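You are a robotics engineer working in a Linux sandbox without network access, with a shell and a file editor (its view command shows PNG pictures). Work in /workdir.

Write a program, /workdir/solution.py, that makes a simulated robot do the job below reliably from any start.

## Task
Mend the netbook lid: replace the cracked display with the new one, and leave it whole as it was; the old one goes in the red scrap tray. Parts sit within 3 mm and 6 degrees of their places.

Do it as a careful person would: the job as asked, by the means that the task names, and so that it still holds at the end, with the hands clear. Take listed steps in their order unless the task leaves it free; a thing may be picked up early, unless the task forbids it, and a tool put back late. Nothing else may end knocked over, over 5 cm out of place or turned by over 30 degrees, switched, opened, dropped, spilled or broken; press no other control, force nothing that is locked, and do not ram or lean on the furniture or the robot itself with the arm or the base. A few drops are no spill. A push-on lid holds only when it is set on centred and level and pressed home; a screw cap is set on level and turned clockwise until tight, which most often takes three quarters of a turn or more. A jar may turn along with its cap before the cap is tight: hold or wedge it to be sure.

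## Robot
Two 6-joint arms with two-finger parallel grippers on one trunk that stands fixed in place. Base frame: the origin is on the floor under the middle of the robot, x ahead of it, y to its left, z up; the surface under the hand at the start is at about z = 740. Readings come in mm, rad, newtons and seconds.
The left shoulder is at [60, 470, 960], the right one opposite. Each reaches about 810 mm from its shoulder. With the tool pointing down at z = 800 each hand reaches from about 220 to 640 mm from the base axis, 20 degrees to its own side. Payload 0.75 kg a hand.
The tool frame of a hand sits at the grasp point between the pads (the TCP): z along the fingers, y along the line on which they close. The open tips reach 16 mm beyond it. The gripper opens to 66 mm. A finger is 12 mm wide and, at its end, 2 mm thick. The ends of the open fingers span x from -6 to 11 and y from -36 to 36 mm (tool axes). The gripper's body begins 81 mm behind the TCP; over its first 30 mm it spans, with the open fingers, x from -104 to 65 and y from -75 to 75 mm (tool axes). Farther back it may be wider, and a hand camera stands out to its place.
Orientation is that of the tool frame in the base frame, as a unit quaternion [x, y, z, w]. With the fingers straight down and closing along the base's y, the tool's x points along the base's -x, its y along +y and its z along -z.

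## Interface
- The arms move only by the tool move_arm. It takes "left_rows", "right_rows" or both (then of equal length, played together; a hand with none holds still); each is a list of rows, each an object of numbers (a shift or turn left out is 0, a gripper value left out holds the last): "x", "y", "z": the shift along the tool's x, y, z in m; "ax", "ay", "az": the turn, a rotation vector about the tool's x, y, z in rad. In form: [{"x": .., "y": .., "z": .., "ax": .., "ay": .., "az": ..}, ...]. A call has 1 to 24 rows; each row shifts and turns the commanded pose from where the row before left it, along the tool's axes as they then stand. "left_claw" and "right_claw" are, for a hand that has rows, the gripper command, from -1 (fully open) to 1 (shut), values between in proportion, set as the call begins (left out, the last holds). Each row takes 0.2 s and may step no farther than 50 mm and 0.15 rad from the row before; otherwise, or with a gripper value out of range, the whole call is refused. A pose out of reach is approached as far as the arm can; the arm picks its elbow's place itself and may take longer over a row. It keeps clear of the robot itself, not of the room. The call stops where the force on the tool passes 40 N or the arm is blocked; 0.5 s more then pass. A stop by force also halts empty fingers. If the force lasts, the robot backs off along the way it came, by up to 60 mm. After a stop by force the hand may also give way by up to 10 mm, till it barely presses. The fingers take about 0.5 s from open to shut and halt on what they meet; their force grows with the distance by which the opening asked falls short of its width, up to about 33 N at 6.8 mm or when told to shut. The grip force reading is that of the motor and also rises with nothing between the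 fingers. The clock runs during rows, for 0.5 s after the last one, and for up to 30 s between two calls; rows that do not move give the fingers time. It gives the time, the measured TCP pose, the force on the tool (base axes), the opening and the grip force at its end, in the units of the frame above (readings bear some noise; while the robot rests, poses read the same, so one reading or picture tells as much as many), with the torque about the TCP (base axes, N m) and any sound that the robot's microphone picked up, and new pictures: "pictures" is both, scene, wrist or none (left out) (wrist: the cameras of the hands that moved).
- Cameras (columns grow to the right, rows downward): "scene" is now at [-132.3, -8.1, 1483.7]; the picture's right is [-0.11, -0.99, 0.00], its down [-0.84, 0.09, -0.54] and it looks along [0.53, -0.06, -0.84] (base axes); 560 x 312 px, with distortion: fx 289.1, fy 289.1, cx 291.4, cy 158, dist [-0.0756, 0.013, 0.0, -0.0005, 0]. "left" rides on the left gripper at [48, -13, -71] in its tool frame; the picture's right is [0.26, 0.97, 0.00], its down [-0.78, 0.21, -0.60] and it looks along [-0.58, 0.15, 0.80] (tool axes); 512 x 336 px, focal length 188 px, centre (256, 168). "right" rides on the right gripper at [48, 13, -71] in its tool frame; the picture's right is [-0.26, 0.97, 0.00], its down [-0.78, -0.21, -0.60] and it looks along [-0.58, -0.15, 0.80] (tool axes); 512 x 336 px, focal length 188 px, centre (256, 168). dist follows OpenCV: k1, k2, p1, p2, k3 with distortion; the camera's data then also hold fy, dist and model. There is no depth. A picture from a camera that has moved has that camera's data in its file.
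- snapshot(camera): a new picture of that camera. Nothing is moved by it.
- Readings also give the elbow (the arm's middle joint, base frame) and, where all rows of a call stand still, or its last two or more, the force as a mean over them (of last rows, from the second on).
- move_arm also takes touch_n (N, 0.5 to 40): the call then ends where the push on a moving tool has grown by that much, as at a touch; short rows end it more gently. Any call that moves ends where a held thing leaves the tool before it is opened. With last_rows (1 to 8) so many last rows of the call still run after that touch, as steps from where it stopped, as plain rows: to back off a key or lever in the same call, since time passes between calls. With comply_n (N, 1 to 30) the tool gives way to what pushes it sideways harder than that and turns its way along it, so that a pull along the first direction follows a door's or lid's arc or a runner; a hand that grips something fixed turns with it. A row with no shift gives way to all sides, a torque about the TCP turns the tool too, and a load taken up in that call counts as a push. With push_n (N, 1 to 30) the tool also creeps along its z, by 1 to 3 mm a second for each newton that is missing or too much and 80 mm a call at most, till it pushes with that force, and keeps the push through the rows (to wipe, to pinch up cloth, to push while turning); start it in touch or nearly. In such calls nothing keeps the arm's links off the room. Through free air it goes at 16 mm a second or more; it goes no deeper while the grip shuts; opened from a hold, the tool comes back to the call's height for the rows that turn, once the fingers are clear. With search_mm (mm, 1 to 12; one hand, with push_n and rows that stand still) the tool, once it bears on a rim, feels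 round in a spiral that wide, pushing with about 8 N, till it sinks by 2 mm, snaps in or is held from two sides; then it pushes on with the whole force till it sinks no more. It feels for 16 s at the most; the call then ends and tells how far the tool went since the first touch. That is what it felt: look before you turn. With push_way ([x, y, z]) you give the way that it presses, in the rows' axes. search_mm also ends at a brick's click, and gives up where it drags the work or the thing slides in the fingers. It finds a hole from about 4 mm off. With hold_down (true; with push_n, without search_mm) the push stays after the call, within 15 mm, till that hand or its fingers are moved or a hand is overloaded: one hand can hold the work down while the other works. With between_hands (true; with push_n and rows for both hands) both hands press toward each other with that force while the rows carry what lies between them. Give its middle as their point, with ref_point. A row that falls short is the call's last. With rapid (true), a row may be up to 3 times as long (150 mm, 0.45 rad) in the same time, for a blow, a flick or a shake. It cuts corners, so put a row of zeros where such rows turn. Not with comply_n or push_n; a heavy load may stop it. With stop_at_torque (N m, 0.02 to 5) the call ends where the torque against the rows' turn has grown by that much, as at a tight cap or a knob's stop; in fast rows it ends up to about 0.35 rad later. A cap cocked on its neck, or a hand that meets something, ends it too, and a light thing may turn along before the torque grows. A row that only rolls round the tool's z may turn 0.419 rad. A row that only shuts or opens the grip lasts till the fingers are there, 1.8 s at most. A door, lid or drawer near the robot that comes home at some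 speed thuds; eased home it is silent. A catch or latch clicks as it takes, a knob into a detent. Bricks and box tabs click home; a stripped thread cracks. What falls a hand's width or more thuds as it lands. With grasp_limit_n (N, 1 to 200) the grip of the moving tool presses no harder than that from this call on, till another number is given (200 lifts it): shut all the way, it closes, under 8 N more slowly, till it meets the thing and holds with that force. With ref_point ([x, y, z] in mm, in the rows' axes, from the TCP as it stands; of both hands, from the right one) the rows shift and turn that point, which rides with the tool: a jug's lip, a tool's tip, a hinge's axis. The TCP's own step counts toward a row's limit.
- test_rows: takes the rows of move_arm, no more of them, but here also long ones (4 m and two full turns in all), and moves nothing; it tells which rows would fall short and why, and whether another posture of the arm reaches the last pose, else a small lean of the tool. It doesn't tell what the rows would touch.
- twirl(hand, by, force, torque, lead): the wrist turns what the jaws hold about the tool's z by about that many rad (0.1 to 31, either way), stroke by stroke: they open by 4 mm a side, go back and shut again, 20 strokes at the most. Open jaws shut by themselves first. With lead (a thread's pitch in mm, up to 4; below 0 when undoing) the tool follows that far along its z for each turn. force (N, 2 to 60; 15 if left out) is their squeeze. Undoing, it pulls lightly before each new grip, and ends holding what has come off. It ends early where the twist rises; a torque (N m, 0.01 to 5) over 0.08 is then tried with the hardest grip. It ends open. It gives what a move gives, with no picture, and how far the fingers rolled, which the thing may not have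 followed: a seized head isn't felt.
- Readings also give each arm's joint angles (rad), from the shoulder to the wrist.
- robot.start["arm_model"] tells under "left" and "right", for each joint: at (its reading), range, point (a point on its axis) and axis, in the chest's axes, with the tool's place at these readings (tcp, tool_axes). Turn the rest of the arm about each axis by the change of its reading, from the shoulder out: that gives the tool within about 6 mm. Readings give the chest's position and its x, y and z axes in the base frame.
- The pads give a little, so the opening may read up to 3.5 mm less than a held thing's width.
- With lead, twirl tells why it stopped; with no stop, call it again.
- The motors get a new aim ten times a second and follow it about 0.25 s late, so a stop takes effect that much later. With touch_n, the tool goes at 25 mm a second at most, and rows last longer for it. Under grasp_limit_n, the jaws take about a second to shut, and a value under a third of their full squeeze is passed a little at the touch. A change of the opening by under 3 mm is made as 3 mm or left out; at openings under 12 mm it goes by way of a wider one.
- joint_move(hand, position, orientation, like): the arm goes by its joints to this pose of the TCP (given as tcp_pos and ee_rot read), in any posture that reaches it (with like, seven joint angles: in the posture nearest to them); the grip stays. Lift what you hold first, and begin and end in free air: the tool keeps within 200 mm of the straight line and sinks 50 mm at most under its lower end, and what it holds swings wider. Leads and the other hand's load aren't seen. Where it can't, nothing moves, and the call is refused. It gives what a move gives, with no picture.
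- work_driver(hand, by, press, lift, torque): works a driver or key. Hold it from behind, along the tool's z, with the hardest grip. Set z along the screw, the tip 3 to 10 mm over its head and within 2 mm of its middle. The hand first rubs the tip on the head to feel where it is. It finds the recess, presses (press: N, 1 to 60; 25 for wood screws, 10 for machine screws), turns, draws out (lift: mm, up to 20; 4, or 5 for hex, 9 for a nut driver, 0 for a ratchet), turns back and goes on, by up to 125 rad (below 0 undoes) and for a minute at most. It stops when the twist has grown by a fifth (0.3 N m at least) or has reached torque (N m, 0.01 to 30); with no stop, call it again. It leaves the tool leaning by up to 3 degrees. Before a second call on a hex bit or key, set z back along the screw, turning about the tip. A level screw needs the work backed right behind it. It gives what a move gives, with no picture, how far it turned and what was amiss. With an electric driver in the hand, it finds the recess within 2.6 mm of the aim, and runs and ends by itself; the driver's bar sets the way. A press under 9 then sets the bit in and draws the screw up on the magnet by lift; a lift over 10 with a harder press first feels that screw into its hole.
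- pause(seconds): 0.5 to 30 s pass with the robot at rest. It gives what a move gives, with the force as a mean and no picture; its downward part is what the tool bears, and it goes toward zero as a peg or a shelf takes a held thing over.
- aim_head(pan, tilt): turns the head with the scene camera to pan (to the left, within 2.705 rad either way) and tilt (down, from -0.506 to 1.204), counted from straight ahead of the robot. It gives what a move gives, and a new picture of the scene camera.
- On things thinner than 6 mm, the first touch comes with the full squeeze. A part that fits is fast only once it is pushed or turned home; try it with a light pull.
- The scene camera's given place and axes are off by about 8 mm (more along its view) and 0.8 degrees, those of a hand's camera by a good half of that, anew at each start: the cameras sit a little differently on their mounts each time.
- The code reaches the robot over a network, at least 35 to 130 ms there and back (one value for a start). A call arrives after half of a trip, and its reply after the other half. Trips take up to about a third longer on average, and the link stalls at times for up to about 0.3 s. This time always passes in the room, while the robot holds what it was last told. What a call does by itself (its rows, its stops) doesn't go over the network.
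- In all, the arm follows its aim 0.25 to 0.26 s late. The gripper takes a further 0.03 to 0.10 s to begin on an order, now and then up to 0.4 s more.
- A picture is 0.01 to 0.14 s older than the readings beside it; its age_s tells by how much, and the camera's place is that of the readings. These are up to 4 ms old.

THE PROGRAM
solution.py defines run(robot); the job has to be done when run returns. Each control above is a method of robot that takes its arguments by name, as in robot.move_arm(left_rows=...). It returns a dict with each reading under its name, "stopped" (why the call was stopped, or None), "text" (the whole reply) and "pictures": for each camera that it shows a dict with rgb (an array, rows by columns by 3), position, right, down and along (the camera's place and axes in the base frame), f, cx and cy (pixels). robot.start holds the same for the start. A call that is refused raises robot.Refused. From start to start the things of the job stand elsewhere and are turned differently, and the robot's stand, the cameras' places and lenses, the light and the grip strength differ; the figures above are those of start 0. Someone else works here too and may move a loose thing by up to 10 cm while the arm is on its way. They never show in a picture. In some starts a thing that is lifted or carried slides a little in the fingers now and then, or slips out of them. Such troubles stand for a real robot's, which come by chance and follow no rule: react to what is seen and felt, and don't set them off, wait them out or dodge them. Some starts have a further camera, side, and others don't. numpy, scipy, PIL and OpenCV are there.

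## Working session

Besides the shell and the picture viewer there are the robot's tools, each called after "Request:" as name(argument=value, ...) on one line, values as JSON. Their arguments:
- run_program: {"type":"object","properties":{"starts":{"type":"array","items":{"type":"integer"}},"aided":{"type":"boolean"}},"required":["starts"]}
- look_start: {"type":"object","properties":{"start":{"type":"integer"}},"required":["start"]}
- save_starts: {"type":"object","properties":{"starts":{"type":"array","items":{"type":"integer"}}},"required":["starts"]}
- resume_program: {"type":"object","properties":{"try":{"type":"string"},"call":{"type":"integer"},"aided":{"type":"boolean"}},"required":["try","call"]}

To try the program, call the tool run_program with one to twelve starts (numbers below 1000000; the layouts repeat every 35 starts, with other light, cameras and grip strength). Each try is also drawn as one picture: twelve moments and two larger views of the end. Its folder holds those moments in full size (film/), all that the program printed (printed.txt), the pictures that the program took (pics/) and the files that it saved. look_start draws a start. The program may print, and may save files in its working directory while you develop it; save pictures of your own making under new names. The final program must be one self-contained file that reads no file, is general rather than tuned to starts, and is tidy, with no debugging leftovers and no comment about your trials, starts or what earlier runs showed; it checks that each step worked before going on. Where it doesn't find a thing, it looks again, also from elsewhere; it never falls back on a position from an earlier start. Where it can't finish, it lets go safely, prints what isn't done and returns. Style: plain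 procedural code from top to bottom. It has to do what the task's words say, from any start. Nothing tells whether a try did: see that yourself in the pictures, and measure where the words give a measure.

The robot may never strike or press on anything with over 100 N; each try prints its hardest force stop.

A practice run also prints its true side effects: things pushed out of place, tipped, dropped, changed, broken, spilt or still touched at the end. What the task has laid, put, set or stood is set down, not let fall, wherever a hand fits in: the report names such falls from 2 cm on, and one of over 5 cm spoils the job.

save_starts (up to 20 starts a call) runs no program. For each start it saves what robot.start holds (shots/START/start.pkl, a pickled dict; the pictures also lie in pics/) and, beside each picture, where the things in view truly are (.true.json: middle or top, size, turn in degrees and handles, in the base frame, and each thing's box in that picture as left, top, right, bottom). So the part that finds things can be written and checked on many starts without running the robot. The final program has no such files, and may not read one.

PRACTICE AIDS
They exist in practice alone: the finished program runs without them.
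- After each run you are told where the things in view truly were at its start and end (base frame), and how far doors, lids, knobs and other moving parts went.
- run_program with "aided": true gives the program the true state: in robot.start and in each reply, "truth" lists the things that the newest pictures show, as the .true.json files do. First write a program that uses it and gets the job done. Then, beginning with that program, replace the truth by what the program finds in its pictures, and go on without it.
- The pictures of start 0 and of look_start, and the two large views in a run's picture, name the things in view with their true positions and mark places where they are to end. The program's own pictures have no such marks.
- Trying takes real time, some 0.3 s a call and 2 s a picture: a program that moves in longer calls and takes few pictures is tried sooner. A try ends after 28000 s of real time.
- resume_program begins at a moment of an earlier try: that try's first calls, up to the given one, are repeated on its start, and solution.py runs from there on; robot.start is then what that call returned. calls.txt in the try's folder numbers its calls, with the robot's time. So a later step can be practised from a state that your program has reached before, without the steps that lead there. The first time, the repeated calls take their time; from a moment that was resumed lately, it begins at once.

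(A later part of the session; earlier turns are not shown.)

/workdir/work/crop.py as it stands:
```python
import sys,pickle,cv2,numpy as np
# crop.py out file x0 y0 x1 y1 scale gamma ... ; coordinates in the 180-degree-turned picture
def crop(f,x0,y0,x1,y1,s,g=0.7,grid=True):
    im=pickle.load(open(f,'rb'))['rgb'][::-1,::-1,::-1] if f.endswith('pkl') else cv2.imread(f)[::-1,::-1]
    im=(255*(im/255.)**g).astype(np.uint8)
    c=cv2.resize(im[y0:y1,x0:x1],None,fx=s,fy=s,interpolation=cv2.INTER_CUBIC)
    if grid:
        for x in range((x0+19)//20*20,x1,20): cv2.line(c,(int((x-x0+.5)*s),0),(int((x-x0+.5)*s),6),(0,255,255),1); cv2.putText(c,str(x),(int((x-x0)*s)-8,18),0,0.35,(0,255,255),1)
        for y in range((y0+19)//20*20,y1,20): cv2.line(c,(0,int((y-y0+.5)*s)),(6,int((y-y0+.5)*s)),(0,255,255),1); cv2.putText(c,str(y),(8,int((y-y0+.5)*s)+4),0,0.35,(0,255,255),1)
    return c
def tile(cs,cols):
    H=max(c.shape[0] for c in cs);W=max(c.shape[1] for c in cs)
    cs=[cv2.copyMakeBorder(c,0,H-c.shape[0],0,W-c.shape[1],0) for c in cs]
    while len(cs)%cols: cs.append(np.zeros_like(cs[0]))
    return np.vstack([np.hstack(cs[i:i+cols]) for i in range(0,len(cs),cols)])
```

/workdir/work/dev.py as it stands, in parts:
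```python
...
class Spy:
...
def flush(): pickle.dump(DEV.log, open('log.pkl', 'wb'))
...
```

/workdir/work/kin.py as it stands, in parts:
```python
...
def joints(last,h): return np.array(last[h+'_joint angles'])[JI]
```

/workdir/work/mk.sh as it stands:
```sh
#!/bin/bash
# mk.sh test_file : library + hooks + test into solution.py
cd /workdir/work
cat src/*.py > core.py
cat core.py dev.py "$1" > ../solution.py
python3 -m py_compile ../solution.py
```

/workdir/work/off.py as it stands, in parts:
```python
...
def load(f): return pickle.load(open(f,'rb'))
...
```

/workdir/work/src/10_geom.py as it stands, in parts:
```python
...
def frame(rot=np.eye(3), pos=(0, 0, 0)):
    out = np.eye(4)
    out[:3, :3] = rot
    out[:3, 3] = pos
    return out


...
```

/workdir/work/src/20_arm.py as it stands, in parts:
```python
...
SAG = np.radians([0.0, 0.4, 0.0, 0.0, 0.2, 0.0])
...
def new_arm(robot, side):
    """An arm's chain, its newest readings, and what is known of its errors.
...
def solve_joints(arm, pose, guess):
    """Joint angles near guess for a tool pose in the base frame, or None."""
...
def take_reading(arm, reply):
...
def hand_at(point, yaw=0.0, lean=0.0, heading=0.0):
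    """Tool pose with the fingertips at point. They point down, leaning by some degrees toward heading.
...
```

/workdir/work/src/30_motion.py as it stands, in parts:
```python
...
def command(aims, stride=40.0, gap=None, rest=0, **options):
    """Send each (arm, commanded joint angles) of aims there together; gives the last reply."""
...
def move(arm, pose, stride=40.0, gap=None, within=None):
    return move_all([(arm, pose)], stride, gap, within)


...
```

View /workdir/work/a.png

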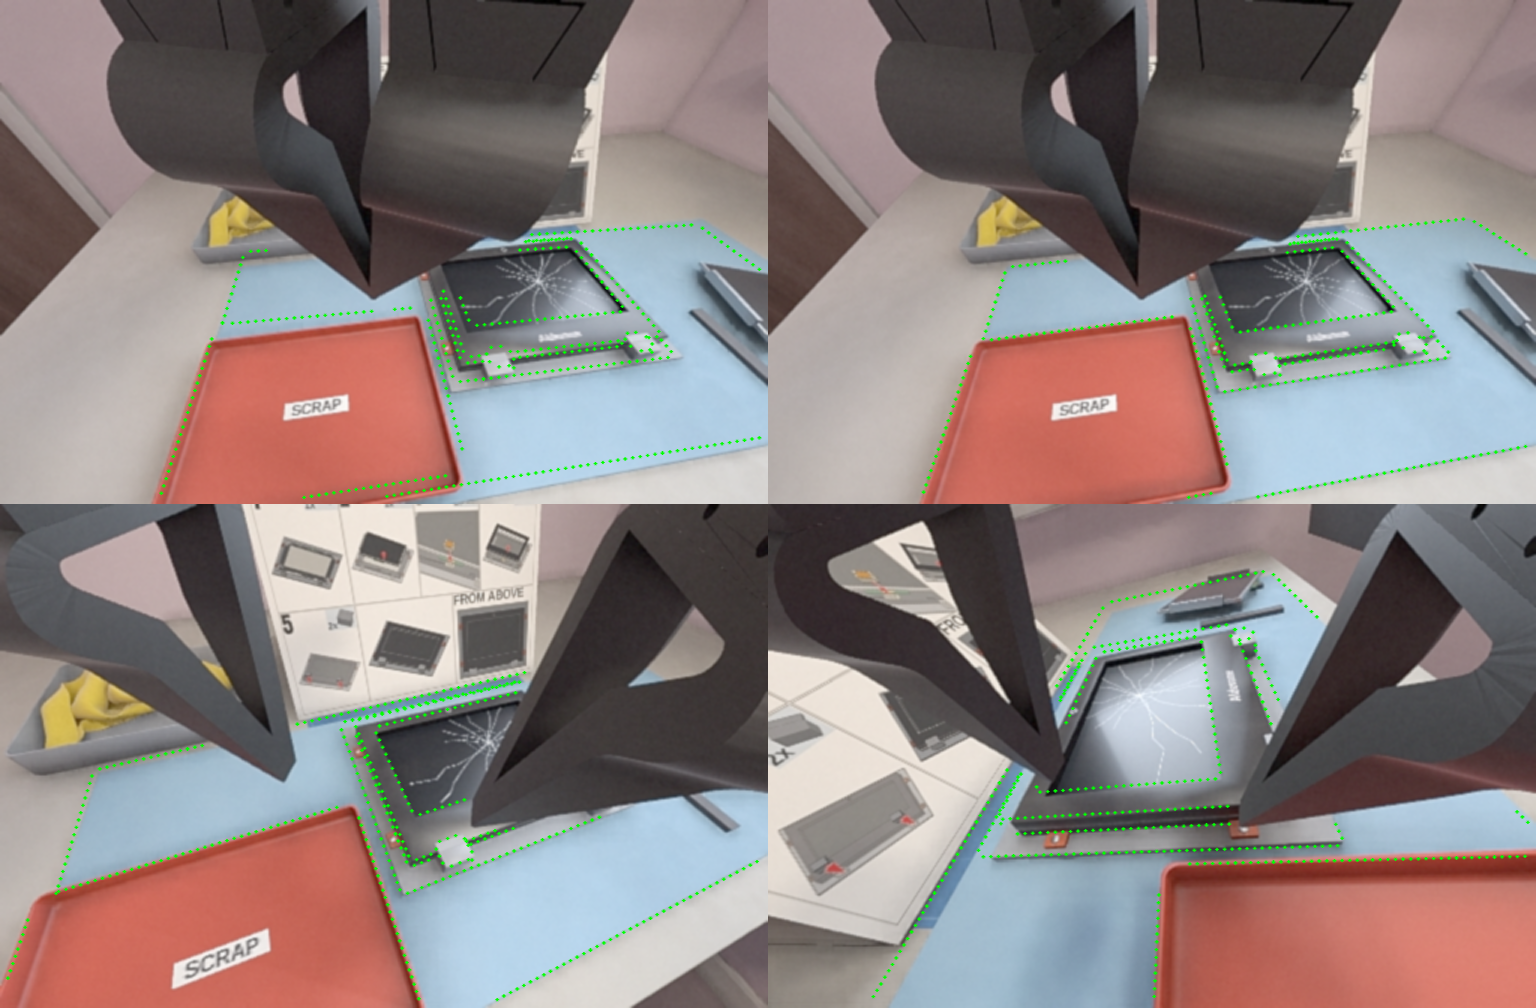

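```bash
cd /workdir/work; cat > lagan.py <<'EOF'
from off import *
import sys
R=sys.argv[1]; side=sys.argv[2]; lo,hi=int(sys.argv[3]),int(sys.argv[4])
lg=load(R+'/log.pkl'); arm=load(sorted(glob.glob(R+'/v*%s.pkl'%side[0]))[0])['arm']
st=load('../shots/%s/start.pkl'%R.split('start')[-1].strip('/'))
cmd=frame(Rotation.from_quat(st[side+'_ee_rot']).as_matrix(),st[side+'_tcp_pos']); 
prevq=None;prevc=None
for n,name,kw,out in lg:
    for r in kw.get(side+'_rows',[]):
        g=lambda k:r.get(k,0); cmd=cmd@frame(Rotation.from_rotvec([g('ax'),g('ay'),g('az')]).as_matrix(),np.array([g('x'),g('y'),g('z')])*1000)
    take_reading(arm,out); q=arm.joints.copy(); c=solve_joints(arm,cmd,q)
    if lo<=n<=hi and prevq is not None and c is not None: print(n,'dcmd',np.degrees(c-prevc),'dq',np.degrees(q-prevq),'lag',np.degrees(c-q+SAG))
    prevq,prevc=q,c
EOF
python3 lagan.py ../runs/007_start0 left 42 73
```

```text
42 dcmd [ 33.85  52.32 -38.11   0.23 -14.11  34.85] dq [ 33.49  50.58 -37.71  -0.42 -13.    34.49] lag [ 0.43  1.2  -0.35 -0.31 -0.38  0.42]
43 dcmd [ 0.35  0.43 -0.48  0.29 -0.17 -1.1 ] dq [ 0.24  0.65 -0.44  0.5  -0.34 -0.97] lag [ 0.54  0.98 -0.4  -0.53 -0.2   0.29]
44 dcmd [ 0.12 -1.44  0.01 -0.22  0.5   1.1 ] dq [ 0.23 -0.01 -0.03 -0.15  0.13  0.8 ] lag [ 0.43 -0.45 -0.36 -0.59  0.17  0.58]
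45 dcmd [-0.48 -0.21  0.12 -0.07  0.02 -1.1 ] dq [ 0.01 -0.01 -0.07 -0.11  0.35 -0.23] lag [-0.05 -0.65 -0.16 -0.55 -0.17 -0.28]
46 dcmd [ 0.61  1.87 -0.88  0.09 -0.4   1.35] dq [ 0.32  0.48 -0.98 -0.12 -0.45  0.69] lag [ 0.23  0.74 -0.06 -0.34 -0.12  0.38]
47 dcmd [-0.48 -1.33  1.    0.17  0.5  -1.1 ] dq [-0.04 -0.02  0.37  0.1   0.09 -0.57] lag [-0.21 -0.57  0.56 -0.27  0.3  -0.14]
48 dcmd [-0.14  0.06 -0.83  0.07  0.13  1.1 ] dq [-0.01  0.01 -0.29 -0.    0.63  0.57] lag [-0.34 -0.51  0.01 -0.2  -0.19  0.38]
49 dcmd [-0.14 -0.04  0.83  0.07 -0.5  -1.1 ] dq [-0.01  0.    0.25  0.11 -0.71 -0.46] lag [-0.47 -0.56  0.59 -0.25  0.02 -0.25]
50 dcmd [-1.87  1.73  1.06 -0.1  -1.49 -1.73] dq [-2.17  0.33  1.06  0.19 -1.31 -1.89] lag [-0.18  0.84  0.59 -0.54 -0.15 -0.09]
51 dcmd [ 0.48  0.07 -0.69 -0.23  0.46  1.09] dq [ 0.    0.15  0.03 -0.17  0.33  0.69] lag [ 0.31  0.76 -0.12 -0.59 -0.03  0.31]
52 dcmd [ 0.32 -1.43 -0.32 -0.06 -0.46 -1.1 ] dq [ 0.45 -0.06 -0.1  -0.37 -0.42 -0.52] lag [ 0.17 -0.61 -0.34 -0.29 -0.07 -0.27]
53 dcmd [-0.48  0.17  0.82  0.3   0.5   1.1 ] dq [0.03 0.04 0.01 0.41 0.22 0.17] lag [-0.34 -0.48  0.47 -0.4   0.21  0.66]
54 dcmd [ 3.06 -1.51  1.39 -0.09  0.02  2.75] dq [ 2.64 -0.96  1.08 -0.26  0.18  3.21] lag [ 0.08 -1.03  0.78 -0.23  0.05  0.2 ]
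55 dcmd [-0.48 -0.43  0.17  0.15 -0.4  -1.1 ] dq [-0.1  -0.48  0.34  0.23 -0.28 -0.8 ] lag [-0.3  -0.97  0.62 -0.31 -0.07 -0.1 ]
56 dcmd [ 0.34  1.37 -0.99 -0.09  0.49  1.09] dq [ 0.02  0.01 -0.33 -0.03  0.4   0.4 ] lag [ 0.02  0.38 -0.04 -0.37  0.02  0.59]
57 dcmd [-0.01 -0.03  1.   -0.04 -0.5  -1.1 ] dq [ 0.01  0.04  0.19 -0.22 -0.33 -0.  ] lag [-0.    0.32  0.77 -0.19 -0.15 -0.5 ]
58 dcmd [-1.28  0.45 -1.19  0.18 -0.16 -1.11] dq [-0.96  0.16 -0.2   0.24 -0.49 -1.49] lag [-0.33  0.61 -0.21 -0.24  0.18 -0.12]
59 dcmd [ 0.22  0.2   0.24 -0.1   0.5   1.1 ] dq [ 0.    0.28 -0.02  0.06  0.28  0.69] lag [-0.11  0.53  0.04 -0.4   0.4   0.29]
60 dcmd [ 0.07 -1.43  0.27 -0.11  0.12 -1.1 ] dq [-0.02 -0.   -0.17 -0.06  0.92 -0.57] lag [-0.01 -0.9   0.48 -0.45 -0.4  -0.24]
61 dcmd [ 0.11 -0.07  0.47 -0.05 -0.81  1.1 ] dq [ 0.02  0.01  0.01 -0.11 -0.97  0.52] lag [ 0.08 -0.98  0.95 -0.39 -0.23  0.35]
62 dcmd [-0.57  1.54 -1.49  0.09  0.98 -1.28] dq [-0.01 -0.04 -0.3   0.11  0.46 -0.74] lag [-0.49  0.6  -0.24 -0.4   0.28 -0.18]
63 dcmd [-0.14  0.14 -0.19 -0.09  0.18  1.1 ] dq [-0.09  0.01 -0.29 -0.22  0.55  0.74] lag [-0.54  0.73 -0.14 -0.27 -0.09  0.17]
64 dcmd [-0.04  0.13  1.    0.17 -0.5  -1.1 ] dq [-0.18  0.17  0.17  0.23 -0.24 -0.8 ] lag [-0.4   0.69  0.69 -0.34 -0.35 -0.12]
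65 dcmd [ 0.47 -1.09 -1.   -0.09 -0.13  1.1 ] dq [-0.02 -0.04 -0.45 -0.01 -0.28  0.69] lag [ 0.09 -0.35  0.15 -0.42 -0.2   0.29]
66 dcmd [-0.67 -0.49  1.2  -0.05  0.44 -1.43] dq [-0.13  0.03  0.64 -0.    0.07 -1.32] lag [-0.44 -0.88  0.71 -0.47  0.17  0.18]
67 dcmd [-0.04 -0.17 -0.87 -0.04 -0.07  1.1 ] dq [-0.02 -0.31 -0.03 -0.08 -0.01  1.09] lag [-0.46 -0.73 -0.13 -0.42  0.11  0.19]
68 dcmd [ 0.02  1.44  0.1   0.07  0.01 -1.1 ] dq [-0.07 -0.02  0.06  0.09 -0.23 -0.8 ] lag [-0.37  0.74 -0.09 -0.45  0.35 -0.11]
69 dcmd [ 0.3   0.17 -0.21 -0.07  0.26  1.1 ] dq [ 0.03  0.2  -0.25 -0.22  0.71  0.63] lag [-0.1   0.71 -0.06 -0.3  -0.1   0.36]
70 dcmd [ 0.2   0.42 -0.96  0.17  0.54 -1.03] dq [-0.02  0.38 -0.79  0.11  0.34 -0.52] lag [ 0.11  0.76 -0.23 -0.24  0.11 -0.16]
71 dcmd [ 0.1  -0.2   0.21  0.06 -0.5   1.1 ] dq [-0.    0.03 -0.16 -0.    0.04  0.63] lag [ 0.21  0.53  0.13 -0.18 -0.43  0.31]
72 dcmd [ 0.1  -0.34  0.78  0.05 -0.27 -1.1 ] dq [ 0.04  0.01  0.42  0.01 -0.39 -0.4 ] lag [ 0.27  0.17  0.5  -0.15 -0.32 -0.39]
73 dcmd [ 0.05 -0.28 -1.    0.04  0.5   1.1 ] dq [-0.03 -0.02 -0.24  0.11  0.19  0.06] lag [ 0.34 -0.08 -0.27 -0.22 -0.01  0.66]
```

```bash
cd /workdir/work; cat > t2.py <<'EOF'
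def run(robot):
    robot = Spy(robot)
    arm = new_arm(robot, 'left')
    move(arm, hand_at((400, 100, 90)))
    move(arm, hand_at((400, 100, 60)))
    for j, st in ((4, .1), (3, .1), (0, .08), (1, .2), (2, .15)):
        base = arm.joints + arm.lag; q0 = arm.joints.copy(); out = []
        for k in list(range(1, 13)) + list(range(11, -5, -1)):
            aim = base.copy(); aim[j] += np.radians(st * k)
            command([(arm, aim)], rest=1); out.append(np.degrees(arm.joints - q0))
        out = np.array(out); print('joint', j, 'step', st)
        for i in range(5): print('  ', i, ' '.join('%d' % round(x * 100) for x in out[:, i]))
    flush()
EOF
./mk.sh t2.py
```

```text
(no output)
```

Request:
run_program(starts=[0])

```text
start 0: the program ran to its end; ended at 143 s after 142 calls; force stops 0; side effects: none; picture: runs/008_start0/film.png
truly, at the start (base frame, mm): new display middle [402.0, -381.0, 759.0], turned -109.0 degrees; black bezel middle [493.0, 0.0, 764.0], turned -90.0 degrees; grey hinge cover middle [396.0, 92.0, 764.0], turned -90.0 degrees; grey hinge cover middle [396.0, -92.0, 764.0], turned -90.0 degrees; cracked display middle [497.0, 0.0, 760.0], turned -90.0 degrees; lid scrap top [386.0, 300.0, 749.0], turned -90.0 degrees; blue kit board middle [458.0, 0.0, 746.0], turned -90.0 degrees; netbook lid middle [493.0, 0.0, 757.0], turned -90.0 degrees; red scrap tray middle [386.0, 300.0, 756.0], turned -90.0 degrees
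truly, at the end (base frame, mm): new display middle [402.0, -381.0, 759.0], turned -109.0 degrees; black bezel middle [493.0, 0.0, 764.0], turned -90.0 degrees; grey hinge cover middle [396.0, 92.0, 764.0], turned -90.0 degrees; grey hinge cover middle [396.0, -92.0, 764.0], turned -90.0 degrees; cracked display middle [497.0, 0.0, 760.0], turned -90.0 degrees; lid scrap top [386.0, 300.0, 749.0], turned -90.0 degrees; blue kit board middle [458.0, 0.0, 746.0], turned -90.0 degrees; netbook lid middle [493.0, 0.0, 757.0], turned -90.0 degrees; red scrap tray middle [386.0, 300.0, 756.0], turned -90.0 degrees; lid leaflet middle [744.0, -9.0, 873.0], turned -89.0 degrees; grey tray middle [738.0, 375.0, 760.0], turned -90.0 degrees; yellow cloth middle [746.0, 396.0, 763.0], its own corners [[767.0, 285.0, 745.0], [777.0, 399.0, 745.0], [667.0, 472.0, 745.0], [801.0, 364.0, 745.0]], 21% lying open
joint 4 step 0.1
   0 -1 -3 -3 -4 -6 -6 -7 -10 -11 -14 -13 -26 -27 -27 -27 -26 -30 -30 -28 -29 -29 -30 -30 -30 -33 -31 -32 -32
   1 1 2 4 6 7 6 7 12 12 16 38 40 45 45 46 58 62 62 64 65 66 66 66 66 66 67 67 68
   2 5 51 50 51 82 79 80 80 79 75 64 60 50 50 48 6 0 -2 27 29 30 31 31 31 30 28 27 27
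   3 0 3 3 3 2 2 2 0 0 3 3 3 3 3 3 3 13 13 14 13 13 13 13 15 20 3 3 3
   4 -8 -50 -41 -41 -50 -30 -29 2 1 5 53 49 62 62 61 85 83 82 -40 -39 -38 -37 -26 -26 -26 -57 -58 -58
joint 3 step 0.1
   0 -1 0 -1 -5 -4 -4 -5 -5 -4 -4 -4 -4 -4 -4 -3 -3 -4 -3 -4 -5 -5 -6 -6 -6 -6 -9 -5 -5
   1 2 1 1 -2 2 2 2 3 2 7 6 6 9 10 10 11 11 12 11 11 11 10 10 11 12 13 12 10
   2 -3 -4 -4 -3 -2 -2 1 1 0 -8 -8 -21 -27 -29 -28 -26 -26 -25 -24 -25 -25 -26 -26 -26 -25 -15 5 11
   3 0 0 0 16 50 50 56 55 96 96 96 96 96 96 96 96 96 96 79 79 78 26 26 26 26 -20 -30 -30
   4 2 1 1 -9 -38 -38 -47 -47 -19 -12 -11 5 8 6 -10 -21 -21 -20 10 9 8 3 3 2 -9 -39 -48 -51
joint 0 step 0.08
   0 -1 -1 -1 0 -1 1 11 20 25 28 39 46 48 48 49 49 49 49 48 48 35 31 27 18 17 13 -9 -11
   1 0 -2 -2 0 -1 0 0 3 4 3 6 2 2 2 4 4 7 7 6 9 6 7 7 6 6 6 6 6
   2 1 1 1 -5 -4 -13 -13 -31 -31 -29 -33 -27 -26 -26 -26 -27 -32 -33 -31 -34 -29 -26 -13 -12 -10 -9 -8 -6
   3 0 0 0 0 0 0 2 1 10 11 11 0 1 1 1 1 1 1 1 1 -2 1 0 0 0 3 1 0
   4 12 13 13 22 35 43 43 49 48 52 57 20 21 21 20 30 35 33 24 15 11 13 2 0 1 2 2 4
joint 1 step 0.2
   0 -1 -3 -3 -6 -7 -6 -8 -9 -8 -8 -11 -9 -10 -12 -14 -15 -17 -15 -16 -16 -18 -18 -19 -18 -20 -19 -20 -22
   1 2 1 1 24 24 38 115 114 118 142 163 183 186 186 189 187 185 181 184 181 147 145 138 114 104 60 58 25
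   2 -1 2 4 2 13 17 -3 0 -3 -3 3 6 1 -2 -4 -3 -4 -1 -3 -5 -9 -9 -10 -16 -18 -16 -19 -16
   3 0 -1 -1 -2 -2 -2 1 1 1 1 0 1 0 0 11 10 9 -1 2 2 2 2 1 2 1 1 1 0
   4 -13 42 20 18 -11 -26 49 29 8 -2 -10 -18 0 49 -1 0 36 -12 14 49 -4 -3 50 21 51 31 40 17
joint 2 step 0.15
   0 1 1 1 3 3 1 3 2 2 1 3 7 7 7 2 6 0 0 2 3 1 1 1 0 -1 0 1 1
   1 -4 -3 -5 -11 -14 -18 -23 -30 -41 -43 -43 -45 -49 -52 -51 -53 -54 -55 -56 -57 -56 -58 -59 -65 -66 -67 -65 -66
   2 -3 -5 -2 59 75 77 95 136 177 180 179 204 206 208 177 156 147 124 120 117 97 96 95 66 27 23 5 -3
   3 0 -11 -11 -11 1 -11 -11 -11 1 -11 -10 -9 -9 -9 -11 -9 -11 -11 -11 -10 1 0 0 0 0 -12 -11 -11
   4 -29 8 -4 -39 -43 -10 -8 -41 -58 -15 -15 -44 -34 -32 -1 21 0 7 -16 0 -43 -43 -32 -1 12 -20 7 20
```

```bash
cd /workdir/work; ls -la . src; cat mk.sh; wc -l src/*.py dev.py; cat src/00_head.py src/10_geom.py src/20_arm.py src/30_motion.py
```

```text
.:
total 12120
drwxr-xr-x 3 agent agent    4096 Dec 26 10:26 .
drwxr-xr-x 8 agent agent    4096 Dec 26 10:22 ..
-rw-r--r-- 1 agent agent   61010 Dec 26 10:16 V.pkl
-rw-r--r-- 1 agent agent 1651298 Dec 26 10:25 a.png
-rw-r--r-- 1 agent agent    1325 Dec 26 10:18 arm1.py
-rw-r--r-- 1 agent agent    1912 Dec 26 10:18 arm2.py
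-rw-r--r-- 1 agent agent    1063 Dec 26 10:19 arm3.py
-rw-r--r-- 1 agent agent 2888555 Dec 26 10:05 b.png
-rw-r--r-- 1 agent agent    1475 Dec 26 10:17 ba.py
-rw-r--r-- 1 agent agent    1455 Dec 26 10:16 ba2.py
-rw-r--r-- 1 agent agent     497 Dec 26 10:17 ba3.py
-rw-r--r-- 1 agent agent     854 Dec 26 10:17 ba4.py
-rw-r--r-- 1 agent agent 2660981 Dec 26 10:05 c.png
-rw-r--r-- 1 agent agent   31386 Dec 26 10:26 core.py
-rw-r--r-- 1 agent agent    1079 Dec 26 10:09 crop.py
-rw-r--r-- 1 agent agent    2685 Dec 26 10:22 dev.py
-rw-r--r-- 1 agent agent     897 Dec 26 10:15 fing.pkl
-rw-r--r-- 1 agent agent    2239 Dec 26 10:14 fing.py
-rw-r--r-- 1 agent agent    2609 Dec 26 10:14 fing2.py
-rw-r--r-- 1 agent agent    4187 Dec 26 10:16 fit.py
-rw-r--r-- 1 agent agent    1646 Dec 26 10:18 kin.py
-rw-r--r-- 1 agent agent     803 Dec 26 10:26 lagan.py
-rw-r--r-- 1 agent agent    2419 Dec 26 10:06 lib0.py
-rw-r--r-- 1 agent agent 2427022 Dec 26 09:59 m0.png
-rw-r--r-- 1 agent agent 2323098 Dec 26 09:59 m1.png
-rwxr-xr-x 1 agent agent     190 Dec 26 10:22 mk.sh
-rw-r--r-- 1 agent agent    1595 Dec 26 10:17 model.py
-rw-r--r-- 1 agent agent     820 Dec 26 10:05 mont.py
-rw-r--r-- 1 agent agent   17849 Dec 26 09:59 o.txt
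-rw-r--r-- 1 agent agent    1412 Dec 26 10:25 off.py
-rw-r--r-- 1 agent agent   51298 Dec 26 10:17 p.pkl
-rw-r--r-- 1 agent agent   51408 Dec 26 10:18 p2.pkl
-rw-r--r-- 1 agent agent  110925 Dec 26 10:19 p3.pkl
drwxr-xr-x 2 agent agent    4096 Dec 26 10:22 src
-rw-r--r-- 1 agent agent     861 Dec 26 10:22 t1.py
-rw-r--r-- 1 agent agent     657 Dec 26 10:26 t2.py
-rw-r--r-- 1 agent agent    3214 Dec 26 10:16 vis.py

src:
total 56
drwxr-xr-x 2 agent agent  4096 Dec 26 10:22 .
drwxr-xr-x 3 agent agent  4096 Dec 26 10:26 ..
-rw-r--r-- 1 agent agent   543 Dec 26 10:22 00_head.py
-rw-r--r-- 1 agent agent  1256 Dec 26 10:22 10_geom.py
-rw-r--r-- 1 agent agent  5582 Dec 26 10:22 20_arm.py
-rw-r--r-- 1 agent agent  3014 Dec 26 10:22 30_motion.py
-rw-r--r-- 1 agent agent 10104 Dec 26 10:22 40_vision.py
-rw-r--r-- 1 agent agent  2356 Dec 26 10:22 50_shapes.py
-rw-r--r-- 1 agent agent  8531 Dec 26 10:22 60_calib.py
#!/bin/bash
# mk.sh test_file : library + hooks + test into solution.py
cd /workdir/work
cat src/*.py > core.py
cat core.py dev.py "$1" > ../solution.py
python3 -m py_compile ../solution.py
   19 src/00_head.py
   48 src/10_geom.py
  130 src/20_arm.py
   70 src/30_motion.py
  205 src/40_vision.py
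   63 src/50_shapes.py
  177 src/60_calib.py
   42 dev.py
  754 total
"""Replace the cracked display of the netbook lid.

Lengths are in mm and angles in rad, unless a name says degrees. Work is done in the
lid's frame: its origin lies on the kit board under the middle of the lid, x points away
from the hinges, y toward the scrap tray and z up.
"""
from types import SimpleNamespace

import cv2
import numpy as np
from scipy.ndimage import map_coordinates
from scipy.optimize import least_squares
from scipy.spatial.transform import Rotation


class Unfinished(Exception):
    """A step could not be done."""


# ---------------------------------------------------------------- geometry

def frame(rot=np.eye(3), pos=(0, 0, 0)):
    out = np.eye(4)
    out[:3, :3] = rot
    out[:3, 3] = pos
    return out


def shift(x=0.0, y=0.0, z=0.0):
    return frame(pos=(x, y, z))


def turn(axis, degrees):
    return frame(Rotation.from_euler(axis, degrees, degrees=True).as_matrix())


def inverse(pose):
    return frame(pose[:3, :3].T, -pose[:3, :3].T @ pose[:3, 3])


def carry(pose, points):
    return np.asarray(points, float) @ pose[:3, :3].T + pose[:3, 3]


def offset(pose, base):
    """Shift and rotation vector that take base to pose, in the common frame."""
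    spin = Rotation.from_matrix(pose[:3, :3] @ base[:3, :3].T).as_rotvec()
    return np.r_[pose[:3, 3] - base[:3, 3], spin]


def nudged(pose, step):
    return frame(Rotation.from_rotvec(step[3:]).as_matrix() @ pose[:3, :3], pose[:3, 3] + step[:3])


def yaw_of(pose):
    return np.degrees(np.arctan2(pose[1, 0], pose[0, 0]))


def tilt_of(pose):
    return np.degrees(np.arccos(np.clip(abs(pose[2, 2]), 0, 1)))


def spread(mm, degrees):
    """Six standard deviations from those of the shift and of the turn."""
    return np.r_[np.broadcast_to(mm, 3), np.radians(np.broadcast_to(degrees, 3))]


# ---------------------------------------------------------------- arm model

JOINTS = [0, 1, 3, 4, 5, 6]
FRICTION = np.radians([0.24, 0.72, 0.5, 0.05, 0.25, 0.55])   # half the dead band of each joint
SAG = np.radians([0.0, 0.4, 0.0, 0.0, 0.2, 0.0])
FULL_GAP = 66.0
TIP = np.array([3.0, 0.0, 16.0])                             # middle of the fingertips, tool frame
BOARD_HEIGHT = 745.0
WANDER = spread(0.7, 0.2)                                    # pose error that no joint offset explains


def new_arm(robot, side):
    """An arm's chain, its newest readings, and what is known of its errors.

    The state holds six joint offsets, the lid's place in the base frame, and a small
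    pose error that lasts only while the hand stays near.
    """
    start = robot.start
    model = start["arm_model"][side]
    chest = frame(np.array(start["chest axes"]).T, start["chest position"])
    axes = np.array(model["axis"])[JOINTS] @ chest[:3, :3].T
    tool = Rotation.from_matrix(np.array(model["tool_axes"]).T).as_matrix()
    arm = SimpleNamespace(
        robot=robot, side=side, sign=1 if side == "left" else -1,
        zero=np.array(model["at"])[JOINTS], limits=np.array(model["range"])[JOINTS],
        pivots=carry(chest, np.array(model["point"])[JOINTS]),
        axes=axes / np.linalg.norm(axes, axis=1)[:, None],
        home=chest @ frame(tool, model["tcp"]),
        state=np.r_[np.zeros(8), BOARD_HEIGHT, np.zeros(6)],
        doubt=np.diag(np.r_[np.radians([3, 1.2, 1.5, 4, 3, 3]), 30, 30, 3, WANDER] ** 2),
        lag=np.zeros(6), joints=None, mount=None, load=[])
    take_reading(arm, start)
    return arm


def chain(arm, joints):
    """Tool pose in the base frame at these joint angles, and its Jacobian."""
    pose, axes, pivots = np.eye(4), [], []
    spins = Rotation.from_rotvec(arm.axes * (joints - arm.zero)[:, None]).as_matrix()
    for axis, pivot, spin in zip(arm.axes, arm.pivots, spins):
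        axes.append(pose[:3, :3] @ axis)
        pivots.append(carry(pose, pivot))
        pose = pose @ frame(spin, pivot - spin @ pivot)
    pose = pose @ arm.home
    return pose, np.r_[np.cross(axes, pose[:3, 3] - pivots).T, np.transpose(axes)]


def solve_joints(arm, pose, guess):
    """Joint angles near guess for a tool pose in the base frame, or None."""
    joints = np.array(guess, float)
    for _ in range(40):
        now, jacobian = chain(arm, joints)
        error = offset(pose, now)
        if np.abs(error * [1, 1, 1, 200, 200, 200]).max() < 0.01:
            return joints
        step = np.linalg.lstsq(jacobian, error, rcond=None)[0]
        joints += step / max(1, np.abs(step).max() / 0.3)
    return None


def take_reading(arm, reply):
    side = arm.side
    joints = np.array(reply[side + "_joint angles"])[JOINTS]
    pose, jacobian = chain(arm, joints)
    error = np.array(reply[side + "_tcp_pos"]) - pose[:3, 3]
    slope = jacobian[:3]
    joints += slope.T @ np.linalg.solve(slope @ slope.T + 1e4 * np.eye(3), error)
    if arm.joints is not None:
        moved = offset(chain(arm, joints)[0], chain(arm, arm.joints)[0])
        keep = np.exp(-np.linalg.norm(moved * [1, 1, 1, 200, 200, 200]) / 80 - 0.01)
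        fade = np.r_[np.ones(9), np.full(6, keep)]
        arm.state = arm.state * fade
        arm.doubt = arm.doubt * np.outer(fade, fade) + np.diag(np.r_[np.zeros(9), WANDER ** 2 * (1 - keep ** 2)])
    arm.joints = joints
    arm.gap = reply[side + "_finger_gap"]
    arm.force = np.array(reply[side + "_contact_force"])


def tool_model(arm, state):
    """Tool pose in the lid's frame for a state, and its derivative by that state."""
    pose, jacobian = chain(arm, arm.joints + state[:6])
    pose = nudged(shift(*-state[6:9]) @ pose, state[9:])
    return pose, np.c_[jacobian, np.r_[-np.eye(3), np.zeros((3, 3))], np.eye(6)]


def tool_pose(arm):
    return tool_model(arm, arm.state)[0]


def joints_for(arm, pose, margin=0.0):
    """Motor readings that put the tool at a pose of the lid's frame, or None if it is out of reach."""
    wanted = shift(*arm.state[6:9]) @ nudged(pose, -arm.state[9:])
    out = wanted[:3, 3] - 200 * wanted[:3, 2] - arm.pivots[1]
    if np.linalg.norm(out) > 602 - margin:
        return None
    waist = -arm.sign * np.arctan2(out[1], out[0])
    across = wanted[:3, 1]
    roll = waist - arm.sign * np.arctan2(across[0], across[1])
    joints = solve_joints(arm, wanted, [waist, 0.4, 1.4, 0.0, 1.3, (roll + np.pi) % (2 * np.pi) - np.pi])
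    if joints is None:
        return None
    joints -= arm.state[:6]
    inside = (joints > arm.limits[:, 0] + 0.06) & (joints < arm.limits[:, 1] - 0.06)
    return joints if inside.all() else None


def hand_at(point, yaw=0.0, lean=0.0, heading=0.0):
    """Tool pose with the fingertips at point. They point down, leaning by some degrees toward heading.

    At yaw 0 the fingers close along y and the camera looks along x.
    """
    leaning = turn("z", heading) @ turn("y", -lean) @ turn("z", -heading)
    return shift(*point) @ leaning @ turn("z", yaw) @ turn("y", 180) @ shift(*-TIP)


def bearing(arm, point):
    """Direction in degrees from the arm's shoulder to a point."""
    out = np.asarray(point)[:2] + arm.state[6:8] - arm.pivots[1][:2]
    return np.degrees(np.arctan2(out[1], out[0]))


def reaching(arm, point, yaw=0.0, margin=25.0):
    """The most upright tool pose at point that leaves the elbow some bend, or None."""
    for lean in range(0, 50, 2):
        pose = hand_at(point, yaw, lean, bearing(arm, point))
        if joints_for(arm, pose, margin) is not None:
            return pose
    return None


# ---------------------------------------------------------------- motion

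def row_between(before, after):
    local = inverse(before) @ after
    values = np.r_[local[:3, 3] / 1000, Rotation.from_matrix(local[:3, :3]).as_rotvec()]
    return dict(zip(("x", "y", "z", "ax", "ay", "az"), map(float, values)))


def rows_to(arm, aim, stride, count=1):
    """Rows that take the arm's command straight to the joint angles aim."""
    first = chain(arm, arm.joints + arm.lag - SAG)[0]
    way = offset(chain(arm, aim - SAG)[0], first)
    count = max(count, int(np.ceil(max(np.linalg.norm(way[:3]) / stride,
                                       np.linalg.norm(way[3:]) / min(0.13, stride / 150)))))
    poses = [nudged(first, way * i / count) for i in range(count + 1)]
    return [row_between(a, b) for a, b in zip(poses, poses[1:])]


def command(aims, stride=40.0, gap=None, rest=0, **options):
    """Send each (arm, commanded joint angles) of aims there together; gives the last reply."""
    count = max(len(rows_to(arm, aim, stride)) for arm, aim in aims)
    rows = {arm.side + "_rows": rows_to(arm, aim, stride, count) + [{"x": 0.0}] * rest for arm, aim in aims}
    if gap is not None:
        options.update({arm.side + "_claw": 1 - 2 * gap / FULL_GAP for arm, _ in aims})
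    for first in range(0, count + rest, 24):
        reply = aims[0][0].robot.move_arm(**{key: part[first:first + 24] for key, part in rows.items()}, **options)
        if reply["stopped"]:
            break
    for arm, aim in aims:
        take_reading(arm, reply)
        arm.lag = np.zeros(6) if reply["stopped"] else aim - arm.joints
    return reply


def aim_for(arm, pose):
    """Commanded joint angles that bring the tool to pose, with each joint's friction allowed for."""
    joints = joints_for(arm, pose)
    if joints is None:
        raise Unfinished("the %s arm cannot reach %s" % (arm.side, pose[:3, 3].round()))
    need = joints - arm.joints
    push = np.clip(need / np.radians(0.06), -1, 1)
    return joints + push * FRICTION + (1 - np.abs(push)) * arm.lag * 0.5


def move_all(goals, stride=40.0, gap=None, within=None, tries=6):
    """Move each (arm, pose) of goals through free air; with within, correct till the tips are that near."""
    for _ in range(tries if within else 1):
        reply = command([(arm, aim_for(arm, pose)) for arm, pose in goals], stride, gap, rest=1)
        for arm, _ in goals:
            arm.lag = np.clip(arm.lag, -FRICTION, FRICTION)
        if reply["stopped"]:
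            return False
        if within and all(miss(arm, pose) < within for arm, pose in goals):
            break
    return True


def move(arm, pose, stride=40.0, gap=None, within=None):
    return move_all([(arm, pose)], stride, gap, within)


def miss(arm, pose):
    error = offset(tool_pose(arm) @ shift(*TIP), pose @ shift(*TIP))
    return np.linalg.norm(error * [1, 1, 1, 40, 40, 40])


def set_gap(arms, gap):
    return command([(arm, arm.joints + arm.lag) for arm in arms], gap=gap, rest=3)
```

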